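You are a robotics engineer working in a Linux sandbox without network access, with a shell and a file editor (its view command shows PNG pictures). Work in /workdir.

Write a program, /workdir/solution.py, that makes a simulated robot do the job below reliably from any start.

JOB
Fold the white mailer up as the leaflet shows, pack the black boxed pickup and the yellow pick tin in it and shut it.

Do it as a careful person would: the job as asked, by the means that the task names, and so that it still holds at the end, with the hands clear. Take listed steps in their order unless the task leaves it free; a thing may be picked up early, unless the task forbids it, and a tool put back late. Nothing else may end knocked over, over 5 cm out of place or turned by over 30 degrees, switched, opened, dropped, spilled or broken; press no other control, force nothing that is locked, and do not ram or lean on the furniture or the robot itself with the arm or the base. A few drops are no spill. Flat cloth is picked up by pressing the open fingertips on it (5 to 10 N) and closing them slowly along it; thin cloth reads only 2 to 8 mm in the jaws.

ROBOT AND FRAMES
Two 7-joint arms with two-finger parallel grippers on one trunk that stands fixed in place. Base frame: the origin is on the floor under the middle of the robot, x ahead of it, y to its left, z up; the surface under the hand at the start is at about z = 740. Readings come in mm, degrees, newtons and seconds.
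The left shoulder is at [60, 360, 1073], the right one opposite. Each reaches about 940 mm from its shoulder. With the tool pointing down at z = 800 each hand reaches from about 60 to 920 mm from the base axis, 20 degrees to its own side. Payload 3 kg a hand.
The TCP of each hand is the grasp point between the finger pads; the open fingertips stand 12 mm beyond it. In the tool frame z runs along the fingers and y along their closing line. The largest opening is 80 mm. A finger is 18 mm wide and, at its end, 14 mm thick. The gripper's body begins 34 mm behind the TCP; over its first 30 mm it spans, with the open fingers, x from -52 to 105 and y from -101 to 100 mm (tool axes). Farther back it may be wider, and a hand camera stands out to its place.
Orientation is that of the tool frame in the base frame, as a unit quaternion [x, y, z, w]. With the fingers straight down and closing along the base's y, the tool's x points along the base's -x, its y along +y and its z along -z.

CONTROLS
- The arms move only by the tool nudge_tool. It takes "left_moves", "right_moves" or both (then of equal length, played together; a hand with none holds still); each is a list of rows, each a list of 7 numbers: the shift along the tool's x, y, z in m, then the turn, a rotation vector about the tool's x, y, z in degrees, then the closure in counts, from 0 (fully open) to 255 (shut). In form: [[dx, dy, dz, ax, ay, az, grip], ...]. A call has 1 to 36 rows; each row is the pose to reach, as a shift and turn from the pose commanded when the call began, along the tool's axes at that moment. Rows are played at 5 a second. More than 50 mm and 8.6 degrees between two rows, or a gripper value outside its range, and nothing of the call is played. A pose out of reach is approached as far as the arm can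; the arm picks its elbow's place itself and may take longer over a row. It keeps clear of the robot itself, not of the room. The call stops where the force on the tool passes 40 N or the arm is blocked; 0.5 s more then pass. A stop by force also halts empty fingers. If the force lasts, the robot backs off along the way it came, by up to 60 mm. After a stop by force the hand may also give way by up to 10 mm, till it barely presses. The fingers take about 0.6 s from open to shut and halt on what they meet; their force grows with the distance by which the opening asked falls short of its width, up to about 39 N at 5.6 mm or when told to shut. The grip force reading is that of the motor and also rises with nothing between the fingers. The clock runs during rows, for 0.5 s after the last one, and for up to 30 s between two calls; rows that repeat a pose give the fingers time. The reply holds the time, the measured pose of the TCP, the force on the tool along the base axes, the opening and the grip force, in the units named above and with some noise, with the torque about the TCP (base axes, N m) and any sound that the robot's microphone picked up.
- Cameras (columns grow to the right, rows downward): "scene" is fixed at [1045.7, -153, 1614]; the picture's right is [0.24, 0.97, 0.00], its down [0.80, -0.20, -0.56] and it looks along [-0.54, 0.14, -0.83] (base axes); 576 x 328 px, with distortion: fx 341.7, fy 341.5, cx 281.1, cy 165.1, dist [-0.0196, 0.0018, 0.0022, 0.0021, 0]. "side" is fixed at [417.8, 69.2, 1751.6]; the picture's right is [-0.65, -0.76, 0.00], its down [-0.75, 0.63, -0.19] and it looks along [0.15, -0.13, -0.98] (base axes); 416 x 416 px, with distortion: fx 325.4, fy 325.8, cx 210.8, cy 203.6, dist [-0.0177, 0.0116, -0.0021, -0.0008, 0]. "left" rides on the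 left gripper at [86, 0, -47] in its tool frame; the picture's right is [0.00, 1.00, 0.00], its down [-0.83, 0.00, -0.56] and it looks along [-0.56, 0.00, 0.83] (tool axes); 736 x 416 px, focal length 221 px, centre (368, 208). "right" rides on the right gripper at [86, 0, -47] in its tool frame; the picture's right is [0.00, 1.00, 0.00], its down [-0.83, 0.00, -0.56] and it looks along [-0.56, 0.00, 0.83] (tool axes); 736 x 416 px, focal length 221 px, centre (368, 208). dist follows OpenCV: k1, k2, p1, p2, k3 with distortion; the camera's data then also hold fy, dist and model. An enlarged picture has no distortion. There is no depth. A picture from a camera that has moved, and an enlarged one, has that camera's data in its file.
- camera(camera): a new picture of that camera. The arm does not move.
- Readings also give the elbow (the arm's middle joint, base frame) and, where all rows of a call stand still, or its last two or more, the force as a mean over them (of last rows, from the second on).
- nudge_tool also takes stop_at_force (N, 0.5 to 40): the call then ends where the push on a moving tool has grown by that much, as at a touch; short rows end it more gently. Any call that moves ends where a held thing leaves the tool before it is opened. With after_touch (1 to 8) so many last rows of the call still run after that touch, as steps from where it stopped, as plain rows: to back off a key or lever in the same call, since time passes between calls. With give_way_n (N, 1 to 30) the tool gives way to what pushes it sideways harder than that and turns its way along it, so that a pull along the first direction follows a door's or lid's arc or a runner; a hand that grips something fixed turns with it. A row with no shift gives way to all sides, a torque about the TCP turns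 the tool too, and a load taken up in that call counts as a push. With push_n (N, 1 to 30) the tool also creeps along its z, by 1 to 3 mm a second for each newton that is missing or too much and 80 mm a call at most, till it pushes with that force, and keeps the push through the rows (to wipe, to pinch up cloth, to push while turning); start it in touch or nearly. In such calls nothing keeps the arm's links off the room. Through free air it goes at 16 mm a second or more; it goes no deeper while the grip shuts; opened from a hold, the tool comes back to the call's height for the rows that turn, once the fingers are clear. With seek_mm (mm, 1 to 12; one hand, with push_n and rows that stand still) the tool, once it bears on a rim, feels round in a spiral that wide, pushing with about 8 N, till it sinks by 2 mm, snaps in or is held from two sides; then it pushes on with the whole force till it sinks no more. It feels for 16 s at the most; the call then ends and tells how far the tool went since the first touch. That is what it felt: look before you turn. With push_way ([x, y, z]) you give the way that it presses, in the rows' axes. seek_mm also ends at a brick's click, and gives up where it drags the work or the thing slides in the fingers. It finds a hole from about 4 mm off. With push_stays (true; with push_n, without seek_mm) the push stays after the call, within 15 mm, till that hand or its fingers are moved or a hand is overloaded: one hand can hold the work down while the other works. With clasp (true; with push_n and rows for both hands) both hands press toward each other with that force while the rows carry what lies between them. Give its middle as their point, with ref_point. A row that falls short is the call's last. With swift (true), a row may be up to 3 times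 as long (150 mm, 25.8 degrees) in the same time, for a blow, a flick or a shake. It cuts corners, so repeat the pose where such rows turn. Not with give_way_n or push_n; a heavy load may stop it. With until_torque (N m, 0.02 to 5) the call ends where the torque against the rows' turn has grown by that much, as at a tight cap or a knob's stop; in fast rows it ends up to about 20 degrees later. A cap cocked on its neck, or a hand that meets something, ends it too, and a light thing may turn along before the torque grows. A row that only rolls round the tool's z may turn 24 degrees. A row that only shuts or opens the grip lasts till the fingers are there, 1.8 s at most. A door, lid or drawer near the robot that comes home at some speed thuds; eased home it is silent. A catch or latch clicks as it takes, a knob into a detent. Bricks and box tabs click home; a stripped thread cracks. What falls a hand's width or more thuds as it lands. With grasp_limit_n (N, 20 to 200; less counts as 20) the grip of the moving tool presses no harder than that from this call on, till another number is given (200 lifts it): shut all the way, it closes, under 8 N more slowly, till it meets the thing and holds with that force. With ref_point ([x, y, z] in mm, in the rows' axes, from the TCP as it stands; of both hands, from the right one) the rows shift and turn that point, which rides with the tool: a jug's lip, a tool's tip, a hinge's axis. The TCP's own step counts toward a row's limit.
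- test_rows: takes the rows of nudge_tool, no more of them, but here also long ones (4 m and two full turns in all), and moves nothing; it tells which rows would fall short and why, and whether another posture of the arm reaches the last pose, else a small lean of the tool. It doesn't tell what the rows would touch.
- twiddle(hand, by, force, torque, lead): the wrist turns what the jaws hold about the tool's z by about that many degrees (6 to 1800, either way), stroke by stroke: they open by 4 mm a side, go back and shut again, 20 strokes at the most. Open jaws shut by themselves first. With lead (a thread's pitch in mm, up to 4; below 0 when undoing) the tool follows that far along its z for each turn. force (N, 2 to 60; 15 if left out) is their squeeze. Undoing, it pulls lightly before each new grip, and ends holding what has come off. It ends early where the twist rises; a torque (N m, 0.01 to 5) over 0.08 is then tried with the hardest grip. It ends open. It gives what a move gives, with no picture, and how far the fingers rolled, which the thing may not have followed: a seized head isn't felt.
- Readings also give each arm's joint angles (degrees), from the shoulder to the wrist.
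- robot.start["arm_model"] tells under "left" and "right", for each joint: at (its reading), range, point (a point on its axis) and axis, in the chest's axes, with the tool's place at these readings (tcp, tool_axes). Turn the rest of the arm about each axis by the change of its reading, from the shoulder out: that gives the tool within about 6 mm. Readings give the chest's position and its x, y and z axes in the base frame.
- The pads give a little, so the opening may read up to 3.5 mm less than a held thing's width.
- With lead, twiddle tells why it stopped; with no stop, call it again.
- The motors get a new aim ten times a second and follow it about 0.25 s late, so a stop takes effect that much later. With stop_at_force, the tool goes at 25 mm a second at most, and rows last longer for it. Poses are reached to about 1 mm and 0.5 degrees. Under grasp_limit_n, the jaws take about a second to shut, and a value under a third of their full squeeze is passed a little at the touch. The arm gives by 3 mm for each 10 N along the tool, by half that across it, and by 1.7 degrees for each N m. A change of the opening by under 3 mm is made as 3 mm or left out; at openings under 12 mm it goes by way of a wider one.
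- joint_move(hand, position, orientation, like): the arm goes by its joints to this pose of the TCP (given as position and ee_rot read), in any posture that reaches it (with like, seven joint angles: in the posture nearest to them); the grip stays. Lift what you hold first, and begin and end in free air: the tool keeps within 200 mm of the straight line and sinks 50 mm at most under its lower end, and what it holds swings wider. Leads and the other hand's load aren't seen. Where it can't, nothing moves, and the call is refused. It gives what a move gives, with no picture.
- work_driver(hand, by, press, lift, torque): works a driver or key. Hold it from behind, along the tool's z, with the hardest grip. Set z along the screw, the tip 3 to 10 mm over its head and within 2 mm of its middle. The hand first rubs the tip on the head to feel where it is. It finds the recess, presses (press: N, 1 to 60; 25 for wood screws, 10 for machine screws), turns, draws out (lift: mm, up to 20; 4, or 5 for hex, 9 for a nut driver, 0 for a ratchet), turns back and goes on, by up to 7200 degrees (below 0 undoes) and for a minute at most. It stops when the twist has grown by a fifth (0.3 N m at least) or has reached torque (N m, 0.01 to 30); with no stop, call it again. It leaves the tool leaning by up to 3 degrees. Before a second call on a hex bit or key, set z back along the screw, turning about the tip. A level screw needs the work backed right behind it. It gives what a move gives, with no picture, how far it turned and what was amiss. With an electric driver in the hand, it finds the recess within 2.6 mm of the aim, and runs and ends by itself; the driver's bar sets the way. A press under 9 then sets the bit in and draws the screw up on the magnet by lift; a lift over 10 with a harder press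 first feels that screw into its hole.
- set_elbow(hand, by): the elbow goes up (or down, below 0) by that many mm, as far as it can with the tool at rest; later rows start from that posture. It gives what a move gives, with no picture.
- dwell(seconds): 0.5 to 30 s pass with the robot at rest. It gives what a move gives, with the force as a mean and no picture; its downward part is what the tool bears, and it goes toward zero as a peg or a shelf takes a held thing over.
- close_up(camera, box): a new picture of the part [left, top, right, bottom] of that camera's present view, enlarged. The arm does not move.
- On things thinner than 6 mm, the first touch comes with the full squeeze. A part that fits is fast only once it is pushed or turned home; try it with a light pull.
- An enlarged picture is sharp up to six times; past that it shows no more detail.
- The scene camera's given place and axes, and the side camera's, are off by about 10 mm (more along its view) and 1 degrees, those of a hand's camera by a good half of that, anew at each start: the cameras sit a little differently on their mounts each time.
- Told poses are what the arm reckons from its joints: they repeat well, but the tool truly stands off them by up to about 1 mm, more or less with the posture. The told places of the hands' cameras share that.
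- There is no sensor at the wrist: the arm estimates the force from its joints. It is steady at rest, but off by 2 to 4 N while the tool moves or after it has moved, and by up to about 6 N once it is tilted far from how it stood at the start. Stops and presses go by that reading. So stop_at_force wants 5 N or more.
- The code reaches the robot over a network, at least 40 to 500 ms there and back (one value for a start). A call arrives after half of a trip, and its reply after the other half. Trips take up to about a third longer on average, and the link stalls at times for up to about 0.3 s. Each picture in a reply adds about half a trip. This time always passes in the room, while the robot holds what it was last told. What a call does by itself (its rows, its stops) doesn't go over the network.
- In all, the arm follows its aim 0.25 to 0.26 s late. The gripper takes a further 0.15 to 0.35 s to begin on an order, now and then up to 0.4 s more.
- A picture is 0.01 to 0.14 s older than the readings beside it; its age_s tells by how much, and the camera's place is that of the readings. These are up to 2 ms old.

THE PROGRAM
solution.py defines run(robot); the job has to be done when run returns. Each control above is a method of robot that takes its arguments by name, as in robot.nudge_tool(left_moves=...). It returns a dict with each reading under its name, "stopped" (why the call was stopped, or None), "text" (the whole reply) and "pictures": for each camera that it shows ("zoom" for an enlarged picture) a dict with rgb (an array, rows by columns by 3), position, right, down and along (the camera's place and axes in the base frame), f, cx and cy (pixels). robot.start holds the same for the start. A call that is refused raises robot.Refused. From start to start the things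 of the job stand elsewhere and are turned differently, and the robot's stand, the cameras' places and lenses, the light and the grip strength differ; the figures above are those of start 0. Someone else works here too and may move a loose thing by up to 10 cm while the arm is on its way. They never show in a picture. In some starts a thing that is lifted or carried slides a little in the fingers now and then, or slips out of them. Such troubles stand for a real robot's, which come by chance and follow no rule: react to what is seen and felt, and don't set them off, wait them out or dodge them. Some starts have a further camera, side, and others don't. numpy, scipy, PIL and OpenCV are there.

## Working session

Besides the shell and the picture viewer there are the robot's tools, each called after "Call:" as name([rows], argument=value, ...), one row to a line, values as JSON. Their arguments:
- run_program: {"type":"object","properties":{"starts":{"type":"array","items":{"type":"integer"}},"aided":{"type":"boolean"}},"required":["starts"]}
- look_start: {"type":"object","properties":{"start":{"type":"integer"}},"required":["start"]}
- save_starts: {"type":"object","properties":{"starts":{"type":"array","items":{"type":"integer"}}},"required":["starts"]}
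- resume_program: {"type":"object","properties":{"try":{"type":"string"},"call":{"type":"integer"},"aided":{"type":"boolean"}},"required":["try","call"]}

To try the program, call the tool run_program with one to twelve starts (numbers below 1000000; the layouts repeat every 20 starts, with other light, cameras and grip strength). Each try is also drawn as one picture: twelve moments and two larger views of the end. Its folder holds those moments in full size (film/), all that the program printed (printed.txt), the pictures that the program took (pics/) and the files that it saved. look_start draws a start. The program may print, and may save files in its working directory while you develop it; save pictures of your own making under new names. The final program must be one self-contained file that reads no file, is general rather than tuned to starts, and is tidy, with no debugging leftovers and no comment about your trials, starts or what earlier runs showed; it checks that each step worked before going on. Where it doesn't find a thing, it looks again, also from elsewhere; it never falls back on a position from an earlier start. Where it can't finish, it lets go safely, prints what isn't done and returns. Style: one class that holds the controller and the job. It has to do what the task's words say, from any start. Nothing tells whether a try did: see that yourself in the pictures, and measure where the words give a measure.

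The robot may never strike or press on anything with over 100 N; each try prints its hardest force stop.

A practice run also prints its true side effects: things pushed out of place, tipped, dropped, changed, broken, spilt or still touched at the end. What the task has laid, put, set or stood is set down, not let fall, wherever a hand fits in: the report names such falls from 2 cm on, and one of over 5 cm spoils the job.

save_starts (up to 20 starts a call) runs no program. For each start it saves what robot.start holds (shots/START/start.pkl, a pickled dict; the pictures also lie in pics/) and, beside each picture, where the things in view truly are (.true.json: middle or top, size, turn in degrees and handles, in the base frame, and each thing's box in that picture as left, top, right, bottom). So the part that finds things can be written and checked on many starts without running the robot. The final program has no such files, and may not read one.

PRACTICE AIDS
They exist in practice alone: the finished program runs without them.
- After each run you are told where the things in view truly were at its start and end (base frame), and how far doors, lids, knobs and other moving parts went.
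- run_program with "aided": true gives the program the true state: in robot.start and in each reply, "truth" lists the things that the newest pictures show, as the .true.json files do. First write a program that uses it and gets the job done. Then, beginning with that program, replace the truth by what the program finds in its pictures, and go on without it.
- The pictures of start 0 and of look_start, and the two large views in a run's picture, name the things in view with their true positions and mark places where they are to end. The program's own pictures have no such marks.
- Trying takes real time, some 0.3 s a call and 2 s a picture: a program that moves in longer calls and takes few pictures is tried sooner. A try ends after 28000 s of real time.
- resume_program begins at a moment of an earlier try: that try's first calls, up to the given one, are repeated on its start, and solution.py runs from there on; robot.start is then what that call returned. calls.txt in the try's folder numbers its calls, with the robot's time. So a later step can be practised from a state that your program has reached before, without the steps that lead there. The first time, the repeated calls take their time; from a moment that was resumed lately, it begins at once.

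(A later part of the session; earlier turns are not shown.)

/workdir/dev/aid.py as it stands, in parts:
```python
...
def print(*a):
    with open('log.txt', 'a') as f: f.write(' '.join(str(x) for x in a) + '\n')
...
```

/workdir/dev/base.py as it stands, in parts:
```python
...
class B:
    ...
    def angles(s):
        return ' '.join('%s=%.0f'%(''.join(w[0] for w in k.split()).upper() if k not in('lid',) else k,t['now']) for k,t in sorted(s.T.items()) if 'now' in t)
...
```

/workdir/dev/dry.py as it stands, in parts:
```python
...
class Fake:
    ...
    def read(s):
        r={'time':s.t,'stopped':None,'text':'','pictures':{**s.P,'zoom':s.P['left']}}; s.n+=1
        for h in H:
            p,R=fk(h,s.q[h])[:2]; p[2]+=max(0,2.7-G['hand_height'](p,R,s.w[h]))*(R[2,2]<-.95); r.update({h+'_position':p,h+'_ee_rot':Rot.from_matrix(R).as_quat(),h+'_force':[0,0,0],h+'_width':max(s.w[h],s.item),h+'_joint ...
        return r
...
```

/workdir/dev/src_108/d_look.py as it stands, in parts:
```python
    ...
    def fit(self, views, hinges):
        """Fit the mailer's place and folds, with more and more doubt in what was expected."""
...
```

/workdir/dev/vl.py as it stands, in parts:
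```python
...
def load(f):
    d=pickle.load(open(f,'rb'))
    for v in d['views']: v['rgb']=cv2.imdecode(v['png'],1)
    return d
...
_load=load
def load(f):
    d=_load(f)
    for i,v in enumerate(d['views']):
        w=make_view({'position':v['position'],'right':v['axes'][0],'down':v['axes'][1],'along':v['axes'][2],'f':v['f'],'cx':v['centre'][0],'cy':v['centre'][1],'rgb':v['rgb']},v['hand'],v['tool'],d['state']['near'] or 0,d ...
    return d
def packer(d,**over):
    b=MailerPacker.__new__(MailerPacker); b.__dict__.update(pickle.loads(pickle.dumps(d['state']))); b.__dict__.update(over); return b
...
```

View /tmp/a.png

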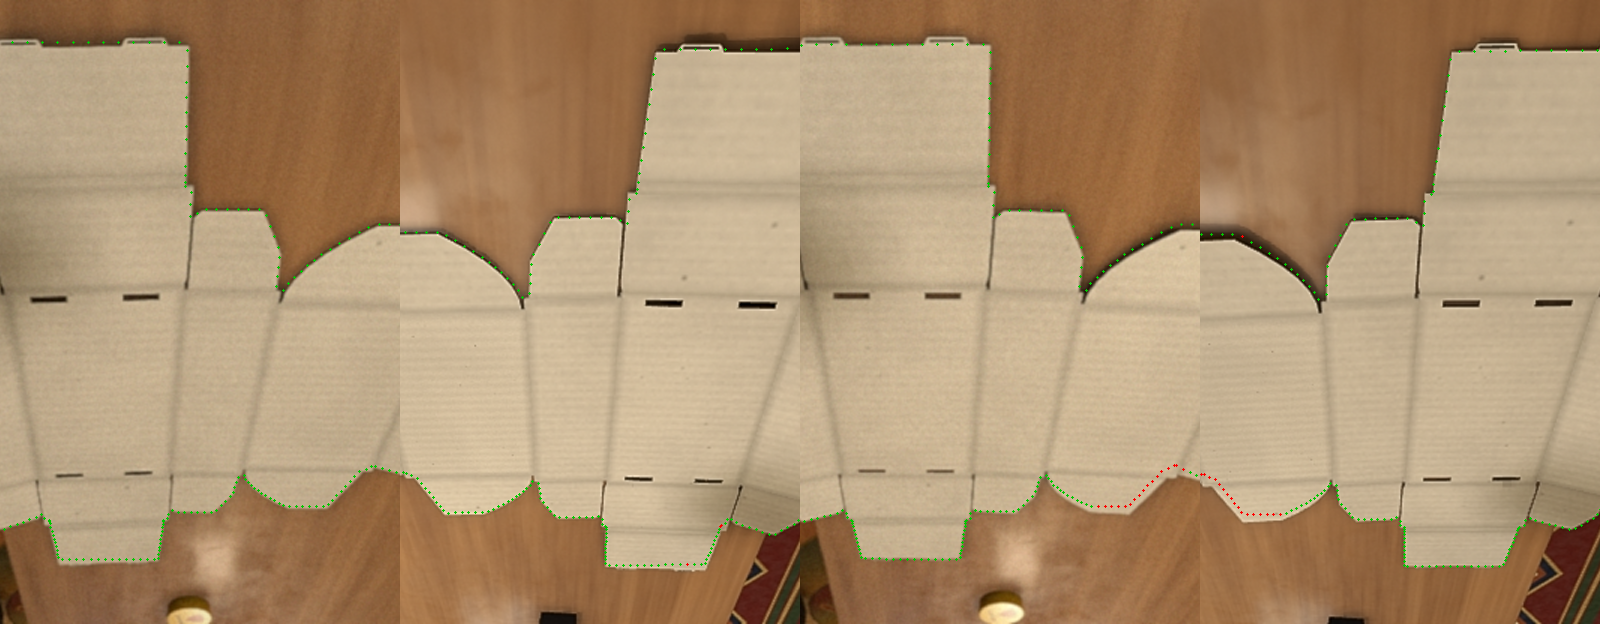

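```bash
cd /workdir && export PYTHONPATH=dev:$PYTHONPATH; cat dev/vsall.sh; cat dev/vs.py 2>/dev/null | head -40; cat dev/vl.py | head -30
```

```text
#!/bin/bash
# replay runs on two cores
cd /workdir; a=(); b=(); i=0; for r in "$@"; do if ((i%2)); then b+=($r); else a+=($r); fi; i=$((i+1)); done
OMP_NUM_THREADS=1 python3 dev/vs.py ${a[@]} > /tmp/o1 2>&1 & OMP_NUM_THREADS=1 python3 dev/vs.py ${b[@]} > /tmp/o2 2>&1; wait; cat /tmp/o1 /tmp/o2 | cut -c1-170
"sequential replay of a run's looks with the present vision: vs.py run [run...]; work's own updates are applied to my estimate"
exec(open('dev/vl.py').read())
sys.path.insert(0,'dev'); from cl import calls
def replay(run,verbose):
    C=[c for c in calls(run) if 'time' in c['reply']]; times=np.array([c['reply']['time'] for c in C]); mine=None; sup=1; out=[]; last=0; pose=None
    for f in sorted(glob.glob(f'runs/{run}/look*.pkl')):
        n=int(f[-7:-4]); d=_load(f)
        if d['kind']!='fit': continue
        d=load(f); t=time.process_time(); b=packer(d,support=sup); V=d['views']; hinges=tuple(h for h in d['hinges'] if h!='back wall')
        i=np.searchsorted(times,d['time']+1e-6); op=C[i-1]['op']
        if op=='fold_back_wall' : hinges+=('back wall',)
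        if mine is not None:
            states=[c['state']['angles'] for c in C[last:i]]+[d['state']['angles']]
            for a,e in zip(states,states[1:]):
                changed=[k for k in HINGES if a[k]!=e[k]]
                if len(changed)<=5:
                    for k in changed:
                        if float(e[k])==round(e[k]) or (op=='curl' and len(changed)==1): mine[k]=e[k] if float(e[k])==round(e[k]) else 14+0.4*mine[k]
                    if run<'102' and op=='fold_back_wall' and 'back wall' in changed and e['back wall']==86: mine.update({f'{h} back ear':-10 for h in HANDS},lid=4)
                    if run<'102' and op=='fold_front_wall' and changed==['front wall'] and e['front wall']==87: mine.update({f'{h} front ear':-11 for h in HANDS})
            b.angles=dict(mine)
        last=i
        if b.angles['back wall']>45: hinges+=('back wall','tuck flap')
        ok=b.fit(V,hinges); sup=b.support; mine=dict(b.angles); c,yaw,A=d['true']
        for h in HANDS:
            if op=='roll_wall' and mine[f'{h} outer wall']>80: mine.update(dict.fromkeys(side_wall(h),90))
        err={k:b.angles[k]-A[k] for k in HINGES if k in d['fresh'] and not ('ear' in k and A[k]>88.5)}; q=outline_support(V,b.state())
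        out.append(dict(run=run,n=n,ok=ok,q=q,err=err,op=op,shift=(b.origin-c)[:2],angles=dict(b.angles),true=A))
        if verbose and (not ok or q<0.78 or max(map(abs,err.values()),default=0)>5): print(run[-7:],n,op[:10],'' if ok else 'BAD','q%.2f'%q,(b.origin-c)[:2],'BW%.0f lid%.0f TF%.0f |'%tuple(b.angles[k] for k in ('back wall','lid','tuck flap')),' '.join('%s=%.0f/%.0f'%(short(k),b.angles[k],A[k]) for k in err if abs(err[k])>5),'%.1fs'%(time.process_time()-t),flush=True)
    return out
if __name__=='__main__':
    for run in sys.argv[1:]:
        o=replay(run,1); pickle.dump(o,open(f'/tmp/vs_{run}.pkl','wb')); print(run,'looks',len(o),'mean q %.3f'%np.mean([x['q'] for x in o]),'bad',sum(not x['ok'] for x in o),'errs>5:',sum(abs(e)>5 for x in o for e in x['err'].values()))
"helpers to load looks"
import sys,os,pickle,glob,numpy as np,cv2,time
os.chdir('/workdir'); np.set_printoptions(precision=1,suppress=True,linewidth=170)
G={}; exec(''.join(open(f'src/{n}.py').read() for n in 'a_geometry b_vision c_control d_look e_job'.split()),G); globals().update({k:v for k,v in G.items() if k[0]!='_'})
def load(f):
    d=pickle.load(open(f,'rb'))
    for v in d['views']: v['rgb']=cv2.imdecode(v['png'],1)
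    return d
def sheet(ims,name,cols=2):
    ims=list(ims)+[ims[0]*0]*(-len(ims)%cols)
    cv2.imwrite(name,np.vstack([np.hstack(ims[i:i+cols]) for i in range(0,len(ims),cols)])[...,::-1])
_load=load
def load(f):
    d=_load(f)
    for i,v in enumerate(d['views']):
        w=make_view({'position':v['position'],'right':v['axes'][0],'down':v['axes'][1],'along':v['axes'][2],'f':v['f'],'cx':v['centre'][0],'cy':v['centre'][1],'rgb':v['rgb']},v['hand'],v['tool'],d['state']['near'] or 0,d['state']['far'] or 2000); w['rgb']=v['rgb']; d['views'][i]=w
    return d
def packer(d,**over):
    b=MailerPacker.__new__(MailerPacker); b.__dict__.update(pickle.loads(pickle.dumps(d['state']))); b.__dict__.update(over); return b
def draw(b,v,scale=1):
    v=b.corrected([v])[0]; im=cv2.resize(v['rgb'],None,fx=scale,fy=scale,interpolation=cv2.INTER_CUBIC); m=edge_marks(v,stacked_frames(b.angles,b.origin,b.axes),2)
    for p,o,r in zip(m[2],m[4],m[5].max(1)): cv2.circle(im,tuple(np.round((p+.5)*scale-.5).astype(int).tolist()),1,(255,0,0) if r<.15 else (0,200,0) if o else (0,80,255),-1)
    return im
def short(k): return k if k == 'lid' else ''.join(w[0] for w in k.split()).upper()
```

```bash
cd /workdir && export PYTHONPATH=dev:$PYTHONPATH; cat > /tmp/t.py <<'E'
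exec(open('dev/vl.py').read())
import glob
for run in sorted(glob.glob('runs/10[568]_*'))[int(sys.argv[1])::2]:
    prev=None
    for f in sorted(glob.glob(run+'/look*.pkl')):
        d=_load(f)
        if d['kind']!='fit': continue
        A=d['state']['angles']
        if A['back wall']>45: break
        if A['front wall']<10: continue
        d=load(f); o=[]
        for extra in ((),('back wall','tuck flap')):
            b=packer(d)
            if extra and prev: b.angles=prev
            b.fit(d['views'],tuple(d['hinges'])+extra); o.append('q%.2f FW%3.0f BW%4.1f lid%4.1f TF%3.0f'%(b.support,*[b.angles[k] for k in ('front wall','back wall','lid','tuck flap')]))
        prev=dict(b.angles); T=d['true'][2]
        print(run[5:8],run[14:].ljust(3),f[-7:-4],' | '.join(o),'| true FW%3.0f BW%4.1f TF%3.0f'%(T['front wall'],T['back wall'],T['tuck flap']),flush=True)
E
(OMP_NUM_THREADS=1 python3 /tmp/t.py 0 > /tmp/o1 & OMP_NUM_THREADS=1 python3 /tmp/t.py 1 > /tmp/o2; wait); sort /tmp/o1 /tmp/o2
```

```text
105 41  010 q0.98 FW 25 BW 0.0 lid 0.0 TF 32 | q1.00 FW 25 BW 2.1 lid 0.0 TF 20 | true FW 17 BW 3.7 TF 18
105 42  009 q1.00 FW 24 BW 0.0 lid 0.0 TF 20 | q1.00 FW 24 BW 0.6 lid 0.0 TF 16 | true FW 18 BW 2.4 TF 17
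105 43  009 q1.00 FW 19 BW 0.0 lid 0.0 TF 19 | q1.00 FW 19 BW 0.1 lid 0.0 TF 19 | true FW 19 BW-0.2 TF 20
105 45  012 q1.00 FW 19 BW 0.0 lid 0.0 TF 22 | q1.00 FW 19 BW 0.3 lid 0.0 TF 20 | true FW 18 BW-0.1 TF 22
105 45  013 q1.00 FW 19 BW 0.0 lid 0.0 TF 22 | q1.00 FW 19 BW 0.1 lid 0.0 TF 21 | true FW 18 BW-0.0 TF 22
105 46  008 q1.00 FW 19 BW 0.0 lid 0.0 TF 22 | q1.00 FW 19 BW-0.0 lid 0.0 TF 23 | true FW 19 BW-0.2 TF 24
105 47  008 q1.00 FW 20 BW 0.0 lid 0.0 TF 23 | q1.00 FW 20 BW 0.2 lid 0.0 TF 21 | true FW 19 BW-0.2 TF 22
105 48  008 q1.00 FW 23 BW 0.0 lid 0.0 TF 25 | q1.00 FW 23 BW 0.3 lid 0.0 TF 23 | true FW 18 BW 1.6 TF 24
105 51  008 q1.00 FW 19 BW 0.0 lid 0.0 TF 23 | q1.00 FW 19 BW 0.1 lid 0.0 TF 23 | true FW 19 BW-0.2 TF 24
105 55  009 q1.00 FW 19 BW 0.0 lid 0.0 TF 22 | q1.00 FW 19 BW 0.0 lid 0.0 TF 22 | true FW 19 BW-0.1 TF 23
105 56  008 q0.99 FW 26 BW 0.0 lid 0.0 TF 30 | q1.00 FW 25 BW 1.4 lid 0.0 TF 21 | true FW 17 BW 3.9 TF 22
105 57  008 q1.00 FW 22 BW 0.0 lid 0.0 TF 17 | q1.00 FW 22 BW 0.2 lid 0.0 TF 16 | true FW 18 BW 1.3 TF 17
105 59  009 q1.00 FW 24 BW 0.0 lid 0.0 TF 26 | q1.00 FW 24 BW 0.5 lid 0.0 TF 22 | true FW 17 BW 2.7 TF 24
106 60  009 q0.95 FW 25 BW 0.0 lid 0.0 TF 32 | q0.98 FW 25 BW 2.5 lid 0.0 TF 17 | true FW 17 BW 4.9 TF 18
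106 61  008 q0.97 FW 24 BW 0.0 lid 0.0 TF 34 | q1.00 FW 24 BW 2.4 lid 0.0 TF 20 | true FW 17 BW 4.8 TF 20
106 64  009 q1.00 FW 21 BW 0.0 lid 0.0 TF 22 | q1.00 FW 21 BW 0.2 lid 0.0 TF 20 | true FW 19 BW-0.3 TF 22
106 69  008 q1.00 FW 19 BW 0.0 lid 0.0 TF 20 | q1.00 FW 19 BW 0.1 lid 0.0 TF 19 | true FW 19 BW-0.2 TF 20
106 69  009 q1.00 FW 20 BW 0.0 lid 0.0 TF 20 | q1.00 FW 20 BW 0.3 lid 0.0 TF 18 | true FW 19 BW-0.0 TF 20
106 70  008 q1.00 FW 21 BW 0.0 lid 0.0 TF 19 | q1.00 FW 21 BW 0.3 lid 0.0 TF 17 | true FW 18 BW 0.6 TF 17
106 71  008 q1.00 FW 21 BW 0.0 lid 0.0 TF 20 | q1.00 FW 21 BW 0.3 lid 0.0 TF 18 | true FW 18 BW 0.9 TF 19
106 72  008 q1.00 FW 23 BW 0.0 lid 0.0 TF 21 | q1.00 FW 23 BW 0.5 lid 0.0 TF 17 | true FW 18 BW 1.7 TF 17
106 73  008 q1.00 FW 19 BW 0.0 lid 0.0 TF 19 | q1.00 FW 19 BW 0.0 lid 0.0 TF 19 | true FW 19 BW-0.1 TF 20
106 74  011 q1.00 FW 19 BW 0.0 lid 0.0 TF 22 | q1.00 FW 19 BW 0.1 lid 0.0 TF 21 | true FW 18 BW-0.2 TF 22
106 76  009 q1.00 FW 19 BW 0.0 lid 0.0 TF 22 | q1.00 FW 19 BW 0.2 lid 0.0 TF 20 | true FW 19 BW-0.2 TF 22
106 78  008 q1.00 FW 22 BW 0.0 lid 0.0 TF 24 | q1.00 FW 22 BW 0.5 lid 0.0 TF 20 | true FW 18 BW 1.0 TF 22
106 79  009 q1.00 FW 18 BW 0.0 lid 0.0 TF 21 | q1.00 FW 18 BW 0.0 lid 0.0 TF 21 | true FW 19 BW-0.2 TF 22
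108 100 014 q1.00 FW 19 BW 0.0 lid 0.0 TF 23 | q1.00 FW 19 BW-0.0 lid 0.0 TF 23 | true FW 19 BW-0.3 TF 24
108 100 015 q1.00 FW 19 BW 0.0 lid 0.0 TF 23 | q1.00 FW 19 BW 0.0 lid 0.0 TF 23 | true FW 19 BW-0.0 TF 24
108 101 008 q1.00 FW 19 BW 0.0 lid 0.0 TF 20 | q1.00 FW 19 BW 0.2 lid 0.0 TF 19 | true FW 19 BW-0.2 TF 20
108 102 009 q1.00 FW 24 BW 0.0 lid 0.0 TF 25 | q1.00 FW 24 BW 0.6 lid 0.0 TF 21 | true FW 18 BW 2.7 TF 22
108 103 009 q1.00 FW 18 BW 0.0 lid 0.0 TF 19 | q1.00 FW 18 BW 0.0 lid 0.0 TF 19 | true FW 18 BW-0.1 TF 20
108 104 010 q1.00 FW 19 BW 0.0 lid 0.0 TF 19 | q1.00 FW 19 BW-0.0 lid 0.0 TF 19 | true FW 19 BW-0.3 TF 20
108 105 010 q0.99 FW 26 BW 0.0 lid 0.0 TF 24 | q0.99 FW 26 BW 1.2 lid 0.0 TF 16 | true FW 18 BW 3.7 TF 17
108 105 011 q0.84 FW 18 BW 0.0 lid 0.0 TF 39 | q1.00 FW 18 BW 3.7 lid 0.0 TF 17 | true FW 18 BW 3.6 TF 17
108 106 008 q1.00 FW 23 BW 0.0 lid 0.0 TF 19 | q1.00 FW 23 BW 0.3 lid 0.0 TF 17 | true FW 19 BW 1.1 TF 18
108 107 008 q1.00 FW 20 BW 0.0 lid 0.0 TF 23 | q1.00 FW 20 BW-0.1 lid 0.0 TF 24 | true FW 19 BW-0.1 TF 24
108 108 007 q1.00 FW 18 BW 0.0 lid 0.0 TF 23 | q1.00 FW 18 BW 0.1 lid 0.0 TF 22 | true FW 19 BW-0.3 TF 23
108 108 008 q1.00 FW 19 BW 0.0 lid 0.0 TF 23 | q1.00 FW 19 BW 0.1 lid 0.0 TF 22 | true FW 19 BW-0.0 TF 23
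108 109 012 q0.99 FW 19 BW 0.0 lid 0.0 TF 25 | q0.99 FW 19 BW 0.1 lid 0.0 TF 25 | true FW 15 BW-0.3 TF 25
108 109 013 q0.99 FW 19 BW 0.0 lid 0.0 TF 26 | q0.99 FW 19 BW 0.2 lid 0.0 TF 24 | true FW 19 BW-0.0 TF 25
108 111 008 q1.00 FW 20 BW 0.0 lid 0.0 TF 22 | q1.00 FW 20 BW 0.3 lid 0.0 TF 20 | true FW 19 BW-0.2 TF 22
108 118 009 q1.00 FW 20 BW 0.0 lid 0.0 TF 21 | q1.00 FW 20 BW-0.0 lid 0.0 TF 22 | true FW 19 BW-0.2 TF 22
```

```bash
cd /workdir && wc -l src/*.py && cat src/e_job.py
```

```text
  382 src/a_geometry.py
  245 src/b_vision.py
  339 src/c_control.py
  167 src/d_look.py
  695 src/e_job.py
 1828 total
    # ------------------------------------------------------------ holding and sliding the card

    def hold_flat(self, hand, point, x_axis, opening, force, partner):
        """Pin flat card to the table with both fingertips."""
        pose = partial(self.at, rotation=downward(x_axis), opening=opening)
        self.enter([(hand, [pose(point + (CARD + 10) * UP)])], partner=partner)
        self.touch(hand, pose(point + (CARD - 3) * UP), 6)
        self.bear_down(hand, force)

    def hold_flap(self, hand, partner):
        """Pin the flat side flap on the hand's own side."""
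        self.hold_flat(hand, vec(188 * SIDE[hand], 0), vec(SIDE[hand], 0), 68, 14.5, [partner])

    def pinch_front_wall(self, hand, offset, partner):
        """Pinch the standing front wall upright, `offset` from its middle."""
        side, lean_out = SIDE[hand], -54 - 40 * cos(self.angles["front wall"])

        def pose(v, w, opening, tilt=0):
            return self.at(vec(offset * side, v, w), lean(vec(0, -1), tilt) @ downward(vec(side, 0)), opening)

        self.enter([(hand, [pose(lean_out, 75, 36, LID_DODGE), pose(lean_out, 36, 36)])], partner=partner)
        self.pinching.add(hand)
        self.go(hand, [pose(lean_out, 36, 36)] + [pose(-55, 36, 36)] * 2, step=10)
        self.go(hand, [pose(-55, 36, 0)] * 6)
        if self.reading[hand + "_width"] > 6:
            raise RuntimeError("the fingers caught more than the front wall")
        self.angles["front wall"] = 89

    def hold_front_wall(self, hand, offset, partner):
        self.pinch_front_wall(hand, offset, [partner])
        self.bear_down(hand, 10)

    def slide_way(self, goal, bend=1):
        """(origin, axes) of the blank on its way to lie square at goal, short of the leaflet."""
        card, way = card_points(self.angles, np.zeros(3), np.eye(3)), []
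        for share in np.linspace(0, 1, 7):
            axes = turn(UP, self.yaw + (-90 - self.yaw) * share)
            origin = self.origin + (goal - self.origin) * [share, share ** bend, 0]
            if share:
                origin[0] = min(origin[0], self.far - 6 - (card @ axes[0]).max())
            way.append((origin, axes))
        return way

    def card_gaps(self, way, points):
        """How near the mailer comes to some points, seen from above, at each place of a way."""
        card = card_points(self.angles, np.zeros(3), np.eye(3))[::2, :2]
        return [np.linalg.norm(((points - origin) @ axes)[:, None, :2] - card, axis=2).min(initial=99)
                for origin, axes in way]

    def plan_slide(self, x):
        """The goal at this x, and the bend of the way there, that keep clear of the items and the tuck flap in reach."""
        items = self.item_points()
        farthest = vec(281 * (self.angles["back wall"] < 45), 30 if self.angles["front wall"] > 10 else -20)

        def merit(plan):
            goal, bend = plan
            gaps = self.card_gaps(self.slide_way(goal, bend)[1:], items)
            beyond_reach = max(0, np.linalg.norm((goal + farthest - SHOULDER["right"])[:2]) - 778)
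            return (min(min(gaps) + 30, gaps[-1], 60) - abs(bend - 1) - 4 * beyond_reach
                    - 0.1 * abs(goal[1] + 20) - 0.02 * abs(goal[1] - self.origin[1]))

        return max(((vec(x, y, TABLE), bend) for y in range(-280, 121, 10) for bend in (1, 0.5, 2)), key=merit)

    def trailing_paths(self, hand, spot, way):
        """The paths of a hand that slides the blank by a spot.  The fingertips trail, as upright ones would jam."""
        spot = vec(*spot, CARD)
        heading = unit(np.subtract(*(origin + axes @ spot for origin, axes in way[::-6])) @ way[3][1] + 1e-6)
        x_axes = [vec(0, -1), vec(SIDE[hand], 0), vec(0, 1)] if self.angles["back wall"] < 20 else [vec(0, -1)]
        paths = [[(origin + axes @ (spot + 8 * UP * (i == 0) - r @ leading_corner(r, -UP)), axes @ r, 0)
                  for i, (origin, axes) in enumerate(way)]
                 for r in (lean(heading, 15) @ downward(x_axis) for x_axis in x_axes)]
        return [path for path in paths if min(self.leaflet_gap(*pose[:2]) for pose in path) > 0]

    def slide(self, way):
        """Slide the blank by the first pair of spots that is easy to reach, or else with the left hand alone."""
        @lru_cache(maxsize=None)
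        def ease(hand, spot):
            return max((self.ease(hand, path) for path in self.trailing_paths(hand, spot, way)), default=-np.inf)

        def merit(pair):
            return min(map(ease, HANDS, pair))

        pairs, paths = slide_spots(self.angles["back wall"] < 20), {}
        spots = next((pair for pair in pairs if merit(pair) > 0), None) or max(pairs, key=merit)
        for hand, spot in zip(HANDS, spots if merit(spots) > -90 else [(0, -30)]):
            ways = [(hand, path) for path in self.trailing_paths(hand, spot, way)]
            path = paths[hand] = ways[self.enter(ways)][1]
            self.touch(hand, (path[0][0] - 11 * UP, *path[0][1:]), 6)
        for index in range(len(way)):
            self.move({hand: [(vec(*path[index][0][:2], self.pose(hand)[0][2] - 2.6), *path[index][1:])]
                       for hand, path in paths.items()}, step=2.8 if index else 1.2, turn_step=3)
        self.origin, self.yaw = way[-1][0], -90
        self.move({hand: [(p + 14 * UP, r, 0)] * 3 for hand, (p, r, _) in self.sent.items()}, step=5)

    def drag(self, way):
        """Slide the mailer by its standing front wall."""
        hand = max(HANDS, key=lambda h: SIDE[h] * self.origin[1])
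        self.pinch_front_wall(hand, 20, [])
        position, rotation, _ = self.sent[hand]
        held, attitude = (position - self.origin) @ self.axes, self.axes.T @ rotation
        self.go(hand, [(origin + axes @ held, axes @ attitude, 0) for origin, axes in way], step=6, turn_step=3)
        self.origin, self.yaw = way[-1][0], -90

    def shift(self, way):
        (self.drag if self.angles["front wall"] > 60 else self.slide)(way)

    def bring_to(self, x, tolerance):
        """Lay the mailer square at this x; items that it would run into are set aside first."""
        def work():
            way = self.slide_way(goal, bend)
            for name in list(self.items):
                if min(self.card_gaps(way[1:], self.item_points([name]))) < 8:
                    self.set_aside(name, way)
            self.shift(way)

        self.berth = None
        goal, bend = self.plan_slide(x)
        self.achieve("the mailer is not in a place to work on it", work, self.look,
                     lambda slack: (abs(self.origin[0] - x) < tolerance * (1 + 2 * slack)
                                    and abs(self.origin[1] - goal[1]) < 12 + 15 * slack
                                    and abs(self.yaw + 90) < 4 + 4 * slack), tries=8)
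        self.berth = self.origin

    # ------------------------------------------------------------ folding

    def curl(self, name, behind, angle, press):
        """Raise the edge of a flat end flap, so that a finger can get behind it later.

        One finger presses just behind the crease, the other closes on the flap's
        edge, and the hand tips over by `angle`.
        """
        _, crease, out, outline = PANELS[name]
        length = (np.array(outline) @ out[:2]).max() - crease
        snug = length * cos(self.angles[name]) + behind - 13
        wide, tight = snug + 16, snug - 4.3
        dip = -np.degrees(2.3 / snug)
        level = dip + 1.7 * press * snug / 2000

        def tipped(way, point, tip, width, opening=None):
            return self.at(point + FINGER * sin(max(0, -tip)) * UP,
                           lean(-out, tip) @ downward(way * cross(UP, out)), opening or width,
                           TIP - vec(0, way * (width / 2 + FINGER)))

        heel = (crease - behind - 10.5) * out + vec(0, -5 * abs(out[0]), CARD)
        options = [(hand, way) for way in (1, -1) for hand in HANDS if way != out[0]]
        hand, way = options[self.enter([(h, [tipped(w, heel + 8 * UP, 0, wide), tipped(w, heel, angle, wide)])
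                                        for h, w in options])]
        pose, go = partial(tipped, way), partial(self.go, hand)
        go([pose(heel + 8 * UP, 0, wide)] * 2)
        unloaded = self.lift_force(hand)
        self.touch(hand, pose(heel - 2 * UP, 0, wide), 5)
        heel[2] = self.where(hand, TIP - vec(0, way * (wide / 2 + FINGER)))[2]
        go([pose(heel - UP, 0.8 * dip, wide)] * 2 + [pose(heel - UP, 0.8 * dip, wide, snug)] * 5, step=2)
        heel += 8 * out
        go([pose(heel - 5 * UP, level, snug)] * 3, step=1.5)
        depth = 5 * np.clip(press / max(self.lift_force(hand) - unloaded, 1), 0.8, 2.2) * UP
        go([pose(heel - depth, level, snug)] * 2 + [pose(heel - depth, level, snug, tight)] * 5, step=1.5)
        heel += 2.1 * out
        go([pose(heel - depth, 2, tight)], turn_step=1.3)
        go([pose(heel - depth, angle, tight)] * 2, turn_step=2.5)
        self.wait(5)
        self.angles[name], ease = 14 + 0.4 * self.angles[name], 0.45 * angle
        go([pose(heel - 3 * UP, ease, tight)], step=2.5, turn_step=3)
        go([pose(heel + 3 * UP, ease, tight)] + [pose(heel + 3 * UP, ease, tight, tight + 10)] * 4
           + [pose(heel + 22 * UP, ease, tight, tight + 10)], step=4, turn_step=3)
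        self.park(hand)

    def curl_end(self, name, behind, first, again):
        """Curl a flap until it stays up; first and again are (angle, press) for flat and for bent card."""
        self.achieve(f"the {name} does not rise from the table",
                     lambda: self.curl(name, behind, *(first if self.angles[name] < 8 else again)),
                     partial(self.look, name), lambda slack: self.angles[name] > 16.5 - 4.5 * slack, tries=9)

    def tuck_edge(self, hinge, angle, load):
        """The tuck flap's edge and slope when a push on that edge has swung a hinge to this angle.

        The creases in between give as springs under the push and under the card's weight.
        """
        chain = ["front wall", "back wall", "lid", "tuck flap"]
        stiffness, lengths = np.array([11.8, 11.8, 10.8, 10]), np.array([108, 59, 104, 53])
        weights, yields_at = np.array([0.2, 0.066, 0.1, 0.032]), 14.4
        rest, k = np.array([0] + [self.angles[name] for name in chain[1:]], float), chain.index(hinge)
        bends, strain = rest.copy(), angle - rest[k]
        bends[k] = angle
        for _ in range(12):
            slopes = np.cumsum(bends)
            joints = np.r_[0, np.cumsum(lengths * np.exp(1j * np.radians(slopes)))]
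            middles = (joints[1:] + joints[:-1]).real / 2
            sag = np.array([weights[i:] @ (middles[i:] - joints[i].real) for i in range(4)]) * np.clip(strain, 0, 1)
            levers = (np.conj(joints[-1] - joints[:-1]) * np.exp(1j * np.radians(max(165, slopes[-1] + 75)))).imag
            moments = levers / levers[k] * (stiffness[k] * min(strain, yields_at) * load + sag[k]) - sag
            bends[k + 1:] = (bends + rest + np.clip(moments / stiffness, -9, 14))[k + 1:] / 2
        return vec(0, joints[-1].real - 54, joints[-1].imag + CARD / 2), slopes[-1]

    def swing_pose(self, hinge, u, angle, load=1, out=0):
        """Shut fingers behind the tuck flap's edge, which swings the blank about the front or back crease."""
        back = hinge == "back wall"
        rotation = downward(vec(0, -1))
        overlap = self.tuck_edge(hinge, self.angles[hinge] * back, 1)[0][2] - 1.8
        edge, slope = self.tuck_edge(hinge, angle, load)
        overlap = interp(slope, [70, 100], [min(overlap, 25), 22])
        push = interp(edge[2], [25, 80, 130], [2.5, 0.5, -0.5] if back else [2.5, 2, 2])
        out *= max(1, self.angles["tuck flap"] / 20)  # a flap that looks steep may lie flatter and reach farther
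        point = edge + vec(u, out - push) - overlap * (UP if slope < 90 else vec(0, cos(slope), sin(slope)))
        return self.at(point, rotation, 0, leading_corner(rotation, vec(0, -1)))

    def swing(self, hand, pose, start, end, **options):
        """Follow a swing, slowly while the card leaves the table."""
        angles = [start]
        while angles[-1] != end:
            step = interp(angles[-1], [0, 15, 25], [0.35, 0.8, 2.5])
            angles.append(np.clip(end, angles[-1] - step, angles[-1] + step))
        self.go(hand, [pose(angle, **options) for angle in angles[1:] + [end] * 2])

    def crease_front_wall(self):
        """Start the front wall's fold: pin the wall and swing the rest of the blank up."""
        pose = partial(self.swing_pose, "front wall", 20)
        way = [pose(0, out=8)] + [pose(angle) for angle in (15, 30, 45)]
        self.hold_flat("left", vec(-22, -69), vec(0, -1), 78, 13, [way])
        self.enter([("right", way)])
        self.go("right", [pose(0)] * 3, step=2)
        self.swing("right", pose, 0, 48)
        self.wait(6)
        self.swing("right", pose, 48, 16, load=0, out=4)
        self.go("right", [pose(14, load=0, out=20)], step=8)
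        self.angles["front wall"] = 20
        self.park("right", vec(0, 0, 70))

    def fold_back_wall(self):
        """Swing the back wall over by the tuck flap, then press it far past upright by the lid's root."""
        pose, start = partial(self.swing_pose, "back wall", -30), self.angles["back wall"]
        rotation, set_in = downward(vec(0, -1)), self.angles["lid"]

        def on_lid(wall, distance, lid):
            frame, shift = panel_frames({"back wall": wall, "lid": lid + set_in})["lid"]
            return self.at(frame @ vec(-30, 113 + distance) + shift, rotation, 0, leading_corner(rotation, vec(0, -1)))

        way = [pose(start, out=8)] + [pose(angle) for angle in np.linspace(start, 140, 5)[1:]]
        self.hold_flap("left", way)
        self.enter([("right", way)])
        self.go("right", [pose(start)] * 3, step=2)
        self.swing("right", pose, start, 138)
        self.go("right", [on_lid(135, 104, 13), on_lid(133, 70, 11), on_lid(135, 13, 5)], step=8)
        self.go("right", [on_lid(142, 13, 6.8)] * 2 + [on_lid(146.5, 13, 7.9)] * 2, step=2)
        self.wait(12)
        self.go("right", [on_lid(135, 13, 5), on_lid(133, 70, 11), on_lid(130, 104, 13)], step=8)
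        self.swing("right", pose, 130, 75, load=0, out=3)
        self.angles.update({"back wall": 86, "lid": max(set_in, 4), "left back ear": -10, "right back ear": -10})
        self.park("right", vec(0, 10, 30))

    def front_wall_pose(self, angle, out=0):
        """Shut fingers against the outside of the front wall."""
        overlap = interp(angle, [12, 30, 70, 110, 165], [11, 12, 9, 11, 12])
        tilt = interp(angle, [12, 25, 45, 90, 130], [0, 12, 15, 5, 18])
        frame, shift = panel_frames({"front wall": angle})["front wall"]
        along, rotation = -frame[:, 1], lean(vec(0, -1), tilt) @ downward(vec(1, 0))
        rise, share = -rotation[:, 2], interp(angle, [15, 60], [0, 1])
< truncated lines 265-413 >
...]), 81, 89)
            press(middle, 16, 0, 4)
            press(middle + shift, 16, 0, 2)
            for force in (12, 17, 21, 25, 29):
                if self.clicks < 2:
                    press(middle + shift, 16, force, 3)
            press(middle + shift, 16, 0, 2)
            if self.clicks >= 2:
                break
        press(middle, 22, 0, 4)
        press(middle, 22, 22, 3)
        for _ in range(2):
            if self.lift_force(hand) < 23:
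                self.go(hand, [(self.sent[hand][0] - (26 - self.lift_force(hand)) / 3.3 * UP, *self.sent[hand][1:])] * 3,
                        step=1.2, tolerant=True)
        self.go(hand, [self.over_wall(hand, middle, w, 22) for w in (20, 80)], step=10)

    def check_wall(self, hand):
        """Look at a side wall.  It stays upright only with its inner side, which is hard to see, down in the box."""
        self.look(*side_wall(hand)[:1 if self.tabs[hand] >= 2 else 3])
        if self.angles[f"{hand} outer wall"] > 80:
            self.angles.update(dict.fromkeys(side_wall(hand), 90))

    def wing_pose(self, hand, angle, out=0):
        """Shut fingers, reaching in from the side, against the outside of a lid wing."""
        side, name = SIDE[hand], f"{hand} lid wing"
        rotation = lean(vec(side, 0), 70) @ downward(vec(side, 0))
        lid = self.angles["lid"] + interp(angle, [0, 15, 60, 120], [0, 7, 4, -5])
        frame, shift = panel_frames({"back wall": 89, "lid": lid, name: angle})[name]
        out += np.abs(frame[:, 2] @ rotation) @ vec(HALF_FINGER, FINGER)
        spot = vec(side * interp(angle, [60, 140], [115.4, 121.4]), 168)
        return self.at(frame @ spot + shift - out * frame[:, 2], rotation, 0)

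    def fold_wing(self, hand):
        name, pose, away = f"{hand} lid wing", partial(self.wing_pose, hand), vec(40 * SIDE[hand], 0)
        start = self.angles[name] if self.angles[name] > 15 else 0
        way = [pose(start, 10)] + [pose(angle) for angle in np.linspace(start, 142, 4)[1:]]
        self.hold_front_wall(OTHER[hand], 30, way)
        self.enter([(hand, way)], away)
        self.go(hand, [pose(angle) for angle in [*span(start, 142, 5), 142]], step=5)
        self.wait(8)
        self.go(hand, [pose(angle, 2) for angle in span(142, 70, 11)])
        self.angles[name] = 85
        self.park(hand, away)

    # ------------------------------------------------------------ packing and shutting

    def grasp_ways(self, name):
        """For each way to grip an item that keeps clear of the mailer: the poses over it, on it, and with it lifted."""
        (position, yaw), (_, width, height) = self.items[name], ITEM_SIZE[name]
        card, ways = card_points(self.angles, self.origin, self.axes), []
        card = card[card[:, 2] > TABLE + 8]
        for heading in ([yaw - 90, yaw + 90] if name == PICKUP else [-90, -135, -45, -180, 0, 135, 45, 90]):
            axes = turn(UP, heading)
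            ways.append([(position + axes @ (GRIP[name] + w * UP - GRIP_ATTITUDE @ TIP), axes @ GRIP_ATTITUDE, opening)
                         for w, opening in ((65, width + 26), (height - 9, width + 26), (45, 0))])
        return [way for way in ways if min(box_distance(hand_boxes(o), (card - p) @ r) for p, r, o in way) > 8]

    def draw_back(self, name):
        """Move the mailer sideways, away from an item."""
        offset, self.berth = self.origin[1] - self.items[name][0][1], None
        self.shift(self.slide_way(self.origin + vec(0, np.copysign(max(220 - abs(offset), 40), offset))))

    def holds(self, hand, name):
        return any(-5 < self.reading[hand + "_width"] - size < 4 for size in ITEM_SIZE[name][1:])

    def hand_for(self, name):
        if name not in self.items:
            raise RuntimeError(f"the {name} is not to be seen")
        return "left" if self.items[name][0][1] > self.origin[1] else "right"

    def pick_up(self, hand, name, onward):
        """Lift an item by its upper half, in a posture that suits the poses onward(pose when lifted)."""
        ways = self.grasp_ways(name)
        if not ways:
            self.draw_back(name)
            raise RuntimeError(f"the {name} lay too close to the mailer")
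        hover = ways[self.enter([(hand, way + onward(way[-1])) for way in ways])][0]
        self.items.pop(name)
        self.locate_items([self.view(hand)], [name])
        ways = [way for way in (self.grasp_ways(name) if name in self.items else [])
                if len(fractions(hover, way[0], 25, 20)) == 1]
        if not ways:
            raise RuntimeError(f"the {name} has moved")
        hover, grasp, lifted = ways[0]
        self.go(hand, [hover, grasp, grasp], step=10)
        self.go(hand, [(*grasp[:2], 0)] * 8, grasp_limit_n=20)
        self.items.pop(name)
        self.carrying.add(hand)
        self.carry(hand, name, [self.sent[hand]], [lifted])

    def carry(self, hand, name, *legs):
        for poses in legs:
            self.go(hand, poses, step=25)
            if not self.holds(hand, name):
                raise RuntimeError(f"the {name} is not held well")

    def set_aside(self, name, way=()):
        """Put an item down beside the front or the back of the mailer, clear of a way that the mailer is to go."""
        hand, way = self.hand_for(name), way or [(self.origin, self.axes)]
        position = self.items[name][0]

        def merit(place):
            return (min(*self.card_gaps(way, place[None]), 70) + 10 * min(place[0] - self.near, self.far - place[0], 55)
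                    - 2 * cramp(hand, place) + min(np.linalg.norm(place - position), 60))

        def moved(pose):
            return [(pose[0] + goal - position, *pose[1:])]

        goal = max((way[-1][0] + vec(x, -y * SIDE[hand]) for y in (250, 300, 350) for x in (105, -105)), key=merit)
        self.pick_up(hand, name, moved)
        self.carry(hand, name, moved(self.sent[hand]))
        self.free_hands()
        self.find_items()

    def pack(self, name, place):
        """Lower an item into the box, and let it go with the fingertips at a place."""
        hand = self.hand_for(name)
        if cramp(hand, self.items[name][0]) > 45:
            self.set_aside(name)
            hand = self.hand_for(name)
        points = [vec(265 * SIDE[hand], -20, 90), vec(place[0], -22, 90), vec(*place[:2], 85), place]
        beside, front, above, inside = onward = [self.at(point + GRIP[name], GRIP_ATTITUDE, 0) for point in points]
        self.pick_up(hand, name, lambda lifted: onward)
        self.carry(hand, name, [beside])
        self.go(hand, [front, above], step=25)
        if self.holds(hand, name):
            self.go(hand, [inside], step=4, stop_at_force=9)
        if self.where(hand)[2] > 32:
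            self.go(hand, [above, front, beside], step=25)
            raise RuntimeError(f"the {name} does not go into the box")
        self.delivered.add(name)
        self.release(hand)
        self.go(hand, [(*pose[:2], self.sent[hand][2]) for pose in (above, front)], step=15)
        self.park(hand)

    def check_packing(self, name):
        """An item is packed if two signs agree: it was let go in the box, it shows inside, it is gone from the table."""
        self.look()
        signs = (name in self.delivered) + self.lies_inside(name)
        if signs == 1:
            self.find_items()
            signs += name not in self.items
        if signs == 2:
            self.packed.add(name)
        self.delivered.discard(name)
        self.find_items()

    def shut_pose(self, way, point, tilt, opening, finger):
        """The front (finger 1) or the rear (-1) fingertip on a point, with the hand leaning toward the robot."""
        rotation = downward(vec(way, 0))
        contact = TIP + vec(0, -finger * rotation[1, 1] * opening / 2)
        return self.at(point, lean(vec(0, -1), tilt) @ rotation, opening, contact)

    def lid_spots(self, lid, tuck, distance):
        """The points on the outside of the lid and of the tuck flap at a distance from their crease."""
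        frames = panel_frames({"back wall": 90, "lid": lid, "tuck flap": tuck})
        return [frames[name][0] @ vec(0, v) + frames[name][1]
                for name, v in (("lid", 217 - distance), ("tuck flap", 217 + distance))]

    def shut(self):
        """Fold the tuck flap, hold it to the lid in a wedge, and swing the wedge in behind the front wall."""
        lid, tuck = self.angles["lid"] + self.angles["back wall"] - 90, self.angles["tuck flap"]
        pinched = min(lid + 16, 56)

        def fold(way, stage, up=0):
            edge = self.lid_spots(lid + interp(stage, [0, 0.25], [0, 6]), tuck + stage * (104 - lid - tuck), 53)[1]
            return self.shut_pose(way, edge + vec(0, 7, up - interp(stage, [0.8, 1], [0, 2.5])), 0, 70, 1)

        def wedge(lid_angle, tuck_angle):
            rear, front = self.lid_spots(lid_angle, tuck_angle, 30)
            _, dv, dw = rear - front
            return rear, front, np.degrees(np.arctan2(dw, dv)), np.hypot(dv, dw)

        def close(way, stage, up=0):
            lid_angle = interp(stage, [0, 1, 2, 3, 4, 5, 6], [lid, pinched - 10, pinched - 6, pinched, 66, 69, 90])
            tuck_angle = interp(stage, [0, 1, 2, 3], [max(tuck, 55), 90, 110, 134])
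            rear, front, tilt, opening = wedge(lid_angle, tuck_angle)
            if stage < 3:
                _, _, tilt, opening = wedge(pinched, 134)
                return self.shut_pose(way, front + (up + 14 * max(0, cos(lid_angle + tuck_angle - 12))) * UP,
                                      interp(stage, [0, 3], [-12, tilt]),
                                      interp(stage, [0, 1, 2, 3], [60, 52, 37, opening]), 1)
            stages = [4, 4.5, 5, 6]
            return self.shut_pose(way, rear + up * UP, interp(stage, stages, [tilt, 24, 12, 4]),
                                  interp(stage, stages, [opening, 36, 52, 58]), -1)

        unfolded, options = tuck < 50, [(hand, way) for way in (1, -1) for hand in HANDS]
        ways = [(h, ([fold(w, 0, 8), fold(w, 1)] if unfolded else [close(w, 0, 15)]) + [close(w, s) for s in (3, 4, 6)])
                for h, w in options]
        hand, way = options[self.enter(ways, vec(0, 0, 10))]
        if unfolded:
            self.go(hand, [fold(way, stage) for stage in [*span(0, 1, 0.043), 1, 1]], step=4)
            self.wait(5)
            self.go(hand, [fold(way, stage, 5) for stage in span(1, 0.3, 0.08)] + [close(way, 0, 15)])
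        for start, end, step in ((0, 3, 0.085), (3, 3.8, 0.043), (3.8, 4, 0.043), (4, 5, 0.085), (5, 6, 0.085)):
            self.go(hand, [close(way, stage) for stage in [*span(start, end, step), end]], step=4)
            if end < 6 and self.lift_force(hand) > 18:
                self.go(hand, [close(way, stage) for stage in span(end, 3, 0.07)] + [close(way, 0, 30)], step=4)
                raise RuntimeError("the lid met something")
        self.go(hand, [close(way, 6, -3)] * 2, step=1.5)
        self.wait(8)
        self.go(hand, [close(way, 6, 10), close(way, 6, 70)], step=4)
        self.angles.update({"lid": 90, "tuck flap": 90})
        self.park(hand, vec(0, 0, 30))

    # ------------------------------------------------------------ the job

    def make_room(self):
        """Square up a mailer that has been pushed off its place, and set aside an item that is in the way."""
        obstacle, self.obstacle = self.obstacle, None
        if self.berth is not None and (np.linalg.norm(self.origin - self.berth) > 40 or abs(self.yaw + 90) > 12):
            self.bring_to(self.berth[0], 8)
        elif obstacle in self.items:
            self.set_aside(obstacle)

    def achieve(self, failure, work, check, done, tries=5):
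        """Repeat a piece of work until the pictures show its result.

        done(slack) judges the result; slack grows from 0 to 1 as the tries run out.
        """
        for attempt in range(tries):
            if done(max(0, attempt - 1) / (tries - 1)):
                return
            checks = [check]
            try:
                self.make_room()
                work()
            except RuntimeError as error:
                print(f"Interrupted: {error}")
                checks.append(self.find_items)
            self.free_hands()
            for look in checks:
                look()
        if not done(1):
            raise RuntimeError(failure)

    def fold(self, name, work, least, *hinges):
        self.achieve(f"the {name} is not folded", work, partial(self.look, name, *hinges),
                     lambda slack: self.angles[name] > least * (1 - 0.1 * slack))

    def fold_and_pack(self):
        self.survey()
        # The front wall has to lie on the table to be pinned; barely so where the lid would be out of reach.
        supported = min(self.near + interp(self.near, [420, 445], [100, 74]), self.far - 303)
        self.bring_to(min(max(supported, 465), self.far - 323), 5)
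        self.curl_end("tuck flap", 12, (26, 21), (28, 17))
        if self.origin[0] < supported - 6:
            self.bring_to(supported, 3)
        self.fold("front wall", self.crease_front_wall, 13)
        handy = min(max(465, self.near + 68), self.far - 175)
        self.bring_to(min(handy, self.origin[0]), 8)
        self.fold("back wall", self.fold_back_wall, 78, "lid", "tuck flap")
        self.find_items()
        self.bring_to(handy, 12)
        self.fold("front wall", self.fold_front_wall, 80)
        self.find_items()
        for hand in HANDS:
            self.curl_end(f"{hand} inner wall", 4.5, (31, 19), (28, 17))
        for hand in ("right", "left"):
            for wall in ("back", "front"):
                self.fold(f"{hand} {wall} ear", partial(self.fold_ear, hand, wall), 75)
        self.find_items()
        for hand in HANDS:
            self.achieve(f"the {hand} side wall is not latched", partial(self.roll_wall, hand),
                         partial(self.check_wall, hand),
                         lambda slack: self.angles[f"{hand} outer wall"] > 80 and (self.tabs[hand] >= 2 or slack == 1))
        self.find_items()
        for name, place in ((PICKUP, vec(-28, 3, 21.5)), (TIN, vec(26, -3, 24))):
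            self.achieve(f"the {name} is not in the box", partial(self.pack, name, place),
                         partial(self.check_packing, name), lambda slack: name in self.packed, tries=6)
        for hand in HANDS:
            self.fold(f"{hand} lid wing", partial(self.fold_wing, hand), 78)
        self.berth = None
        self.achieve("the lid is not shut", self.shut, partial(self.look, "lid", "tuck flap"),
                     lambda slack: self.angles["lid"] > 84)

    def run(self):
        try:
            self.fold_and_pack()
        except Exception as error:
            print(f"Not done: {error}; the mailer is not packed and shut.")
            try:
                self.free_hands()
            except RuntimeError as further:
                print(f"The hands are not clear: {further}.")


def run(robot):
    MailerPacker(robot).run()
```

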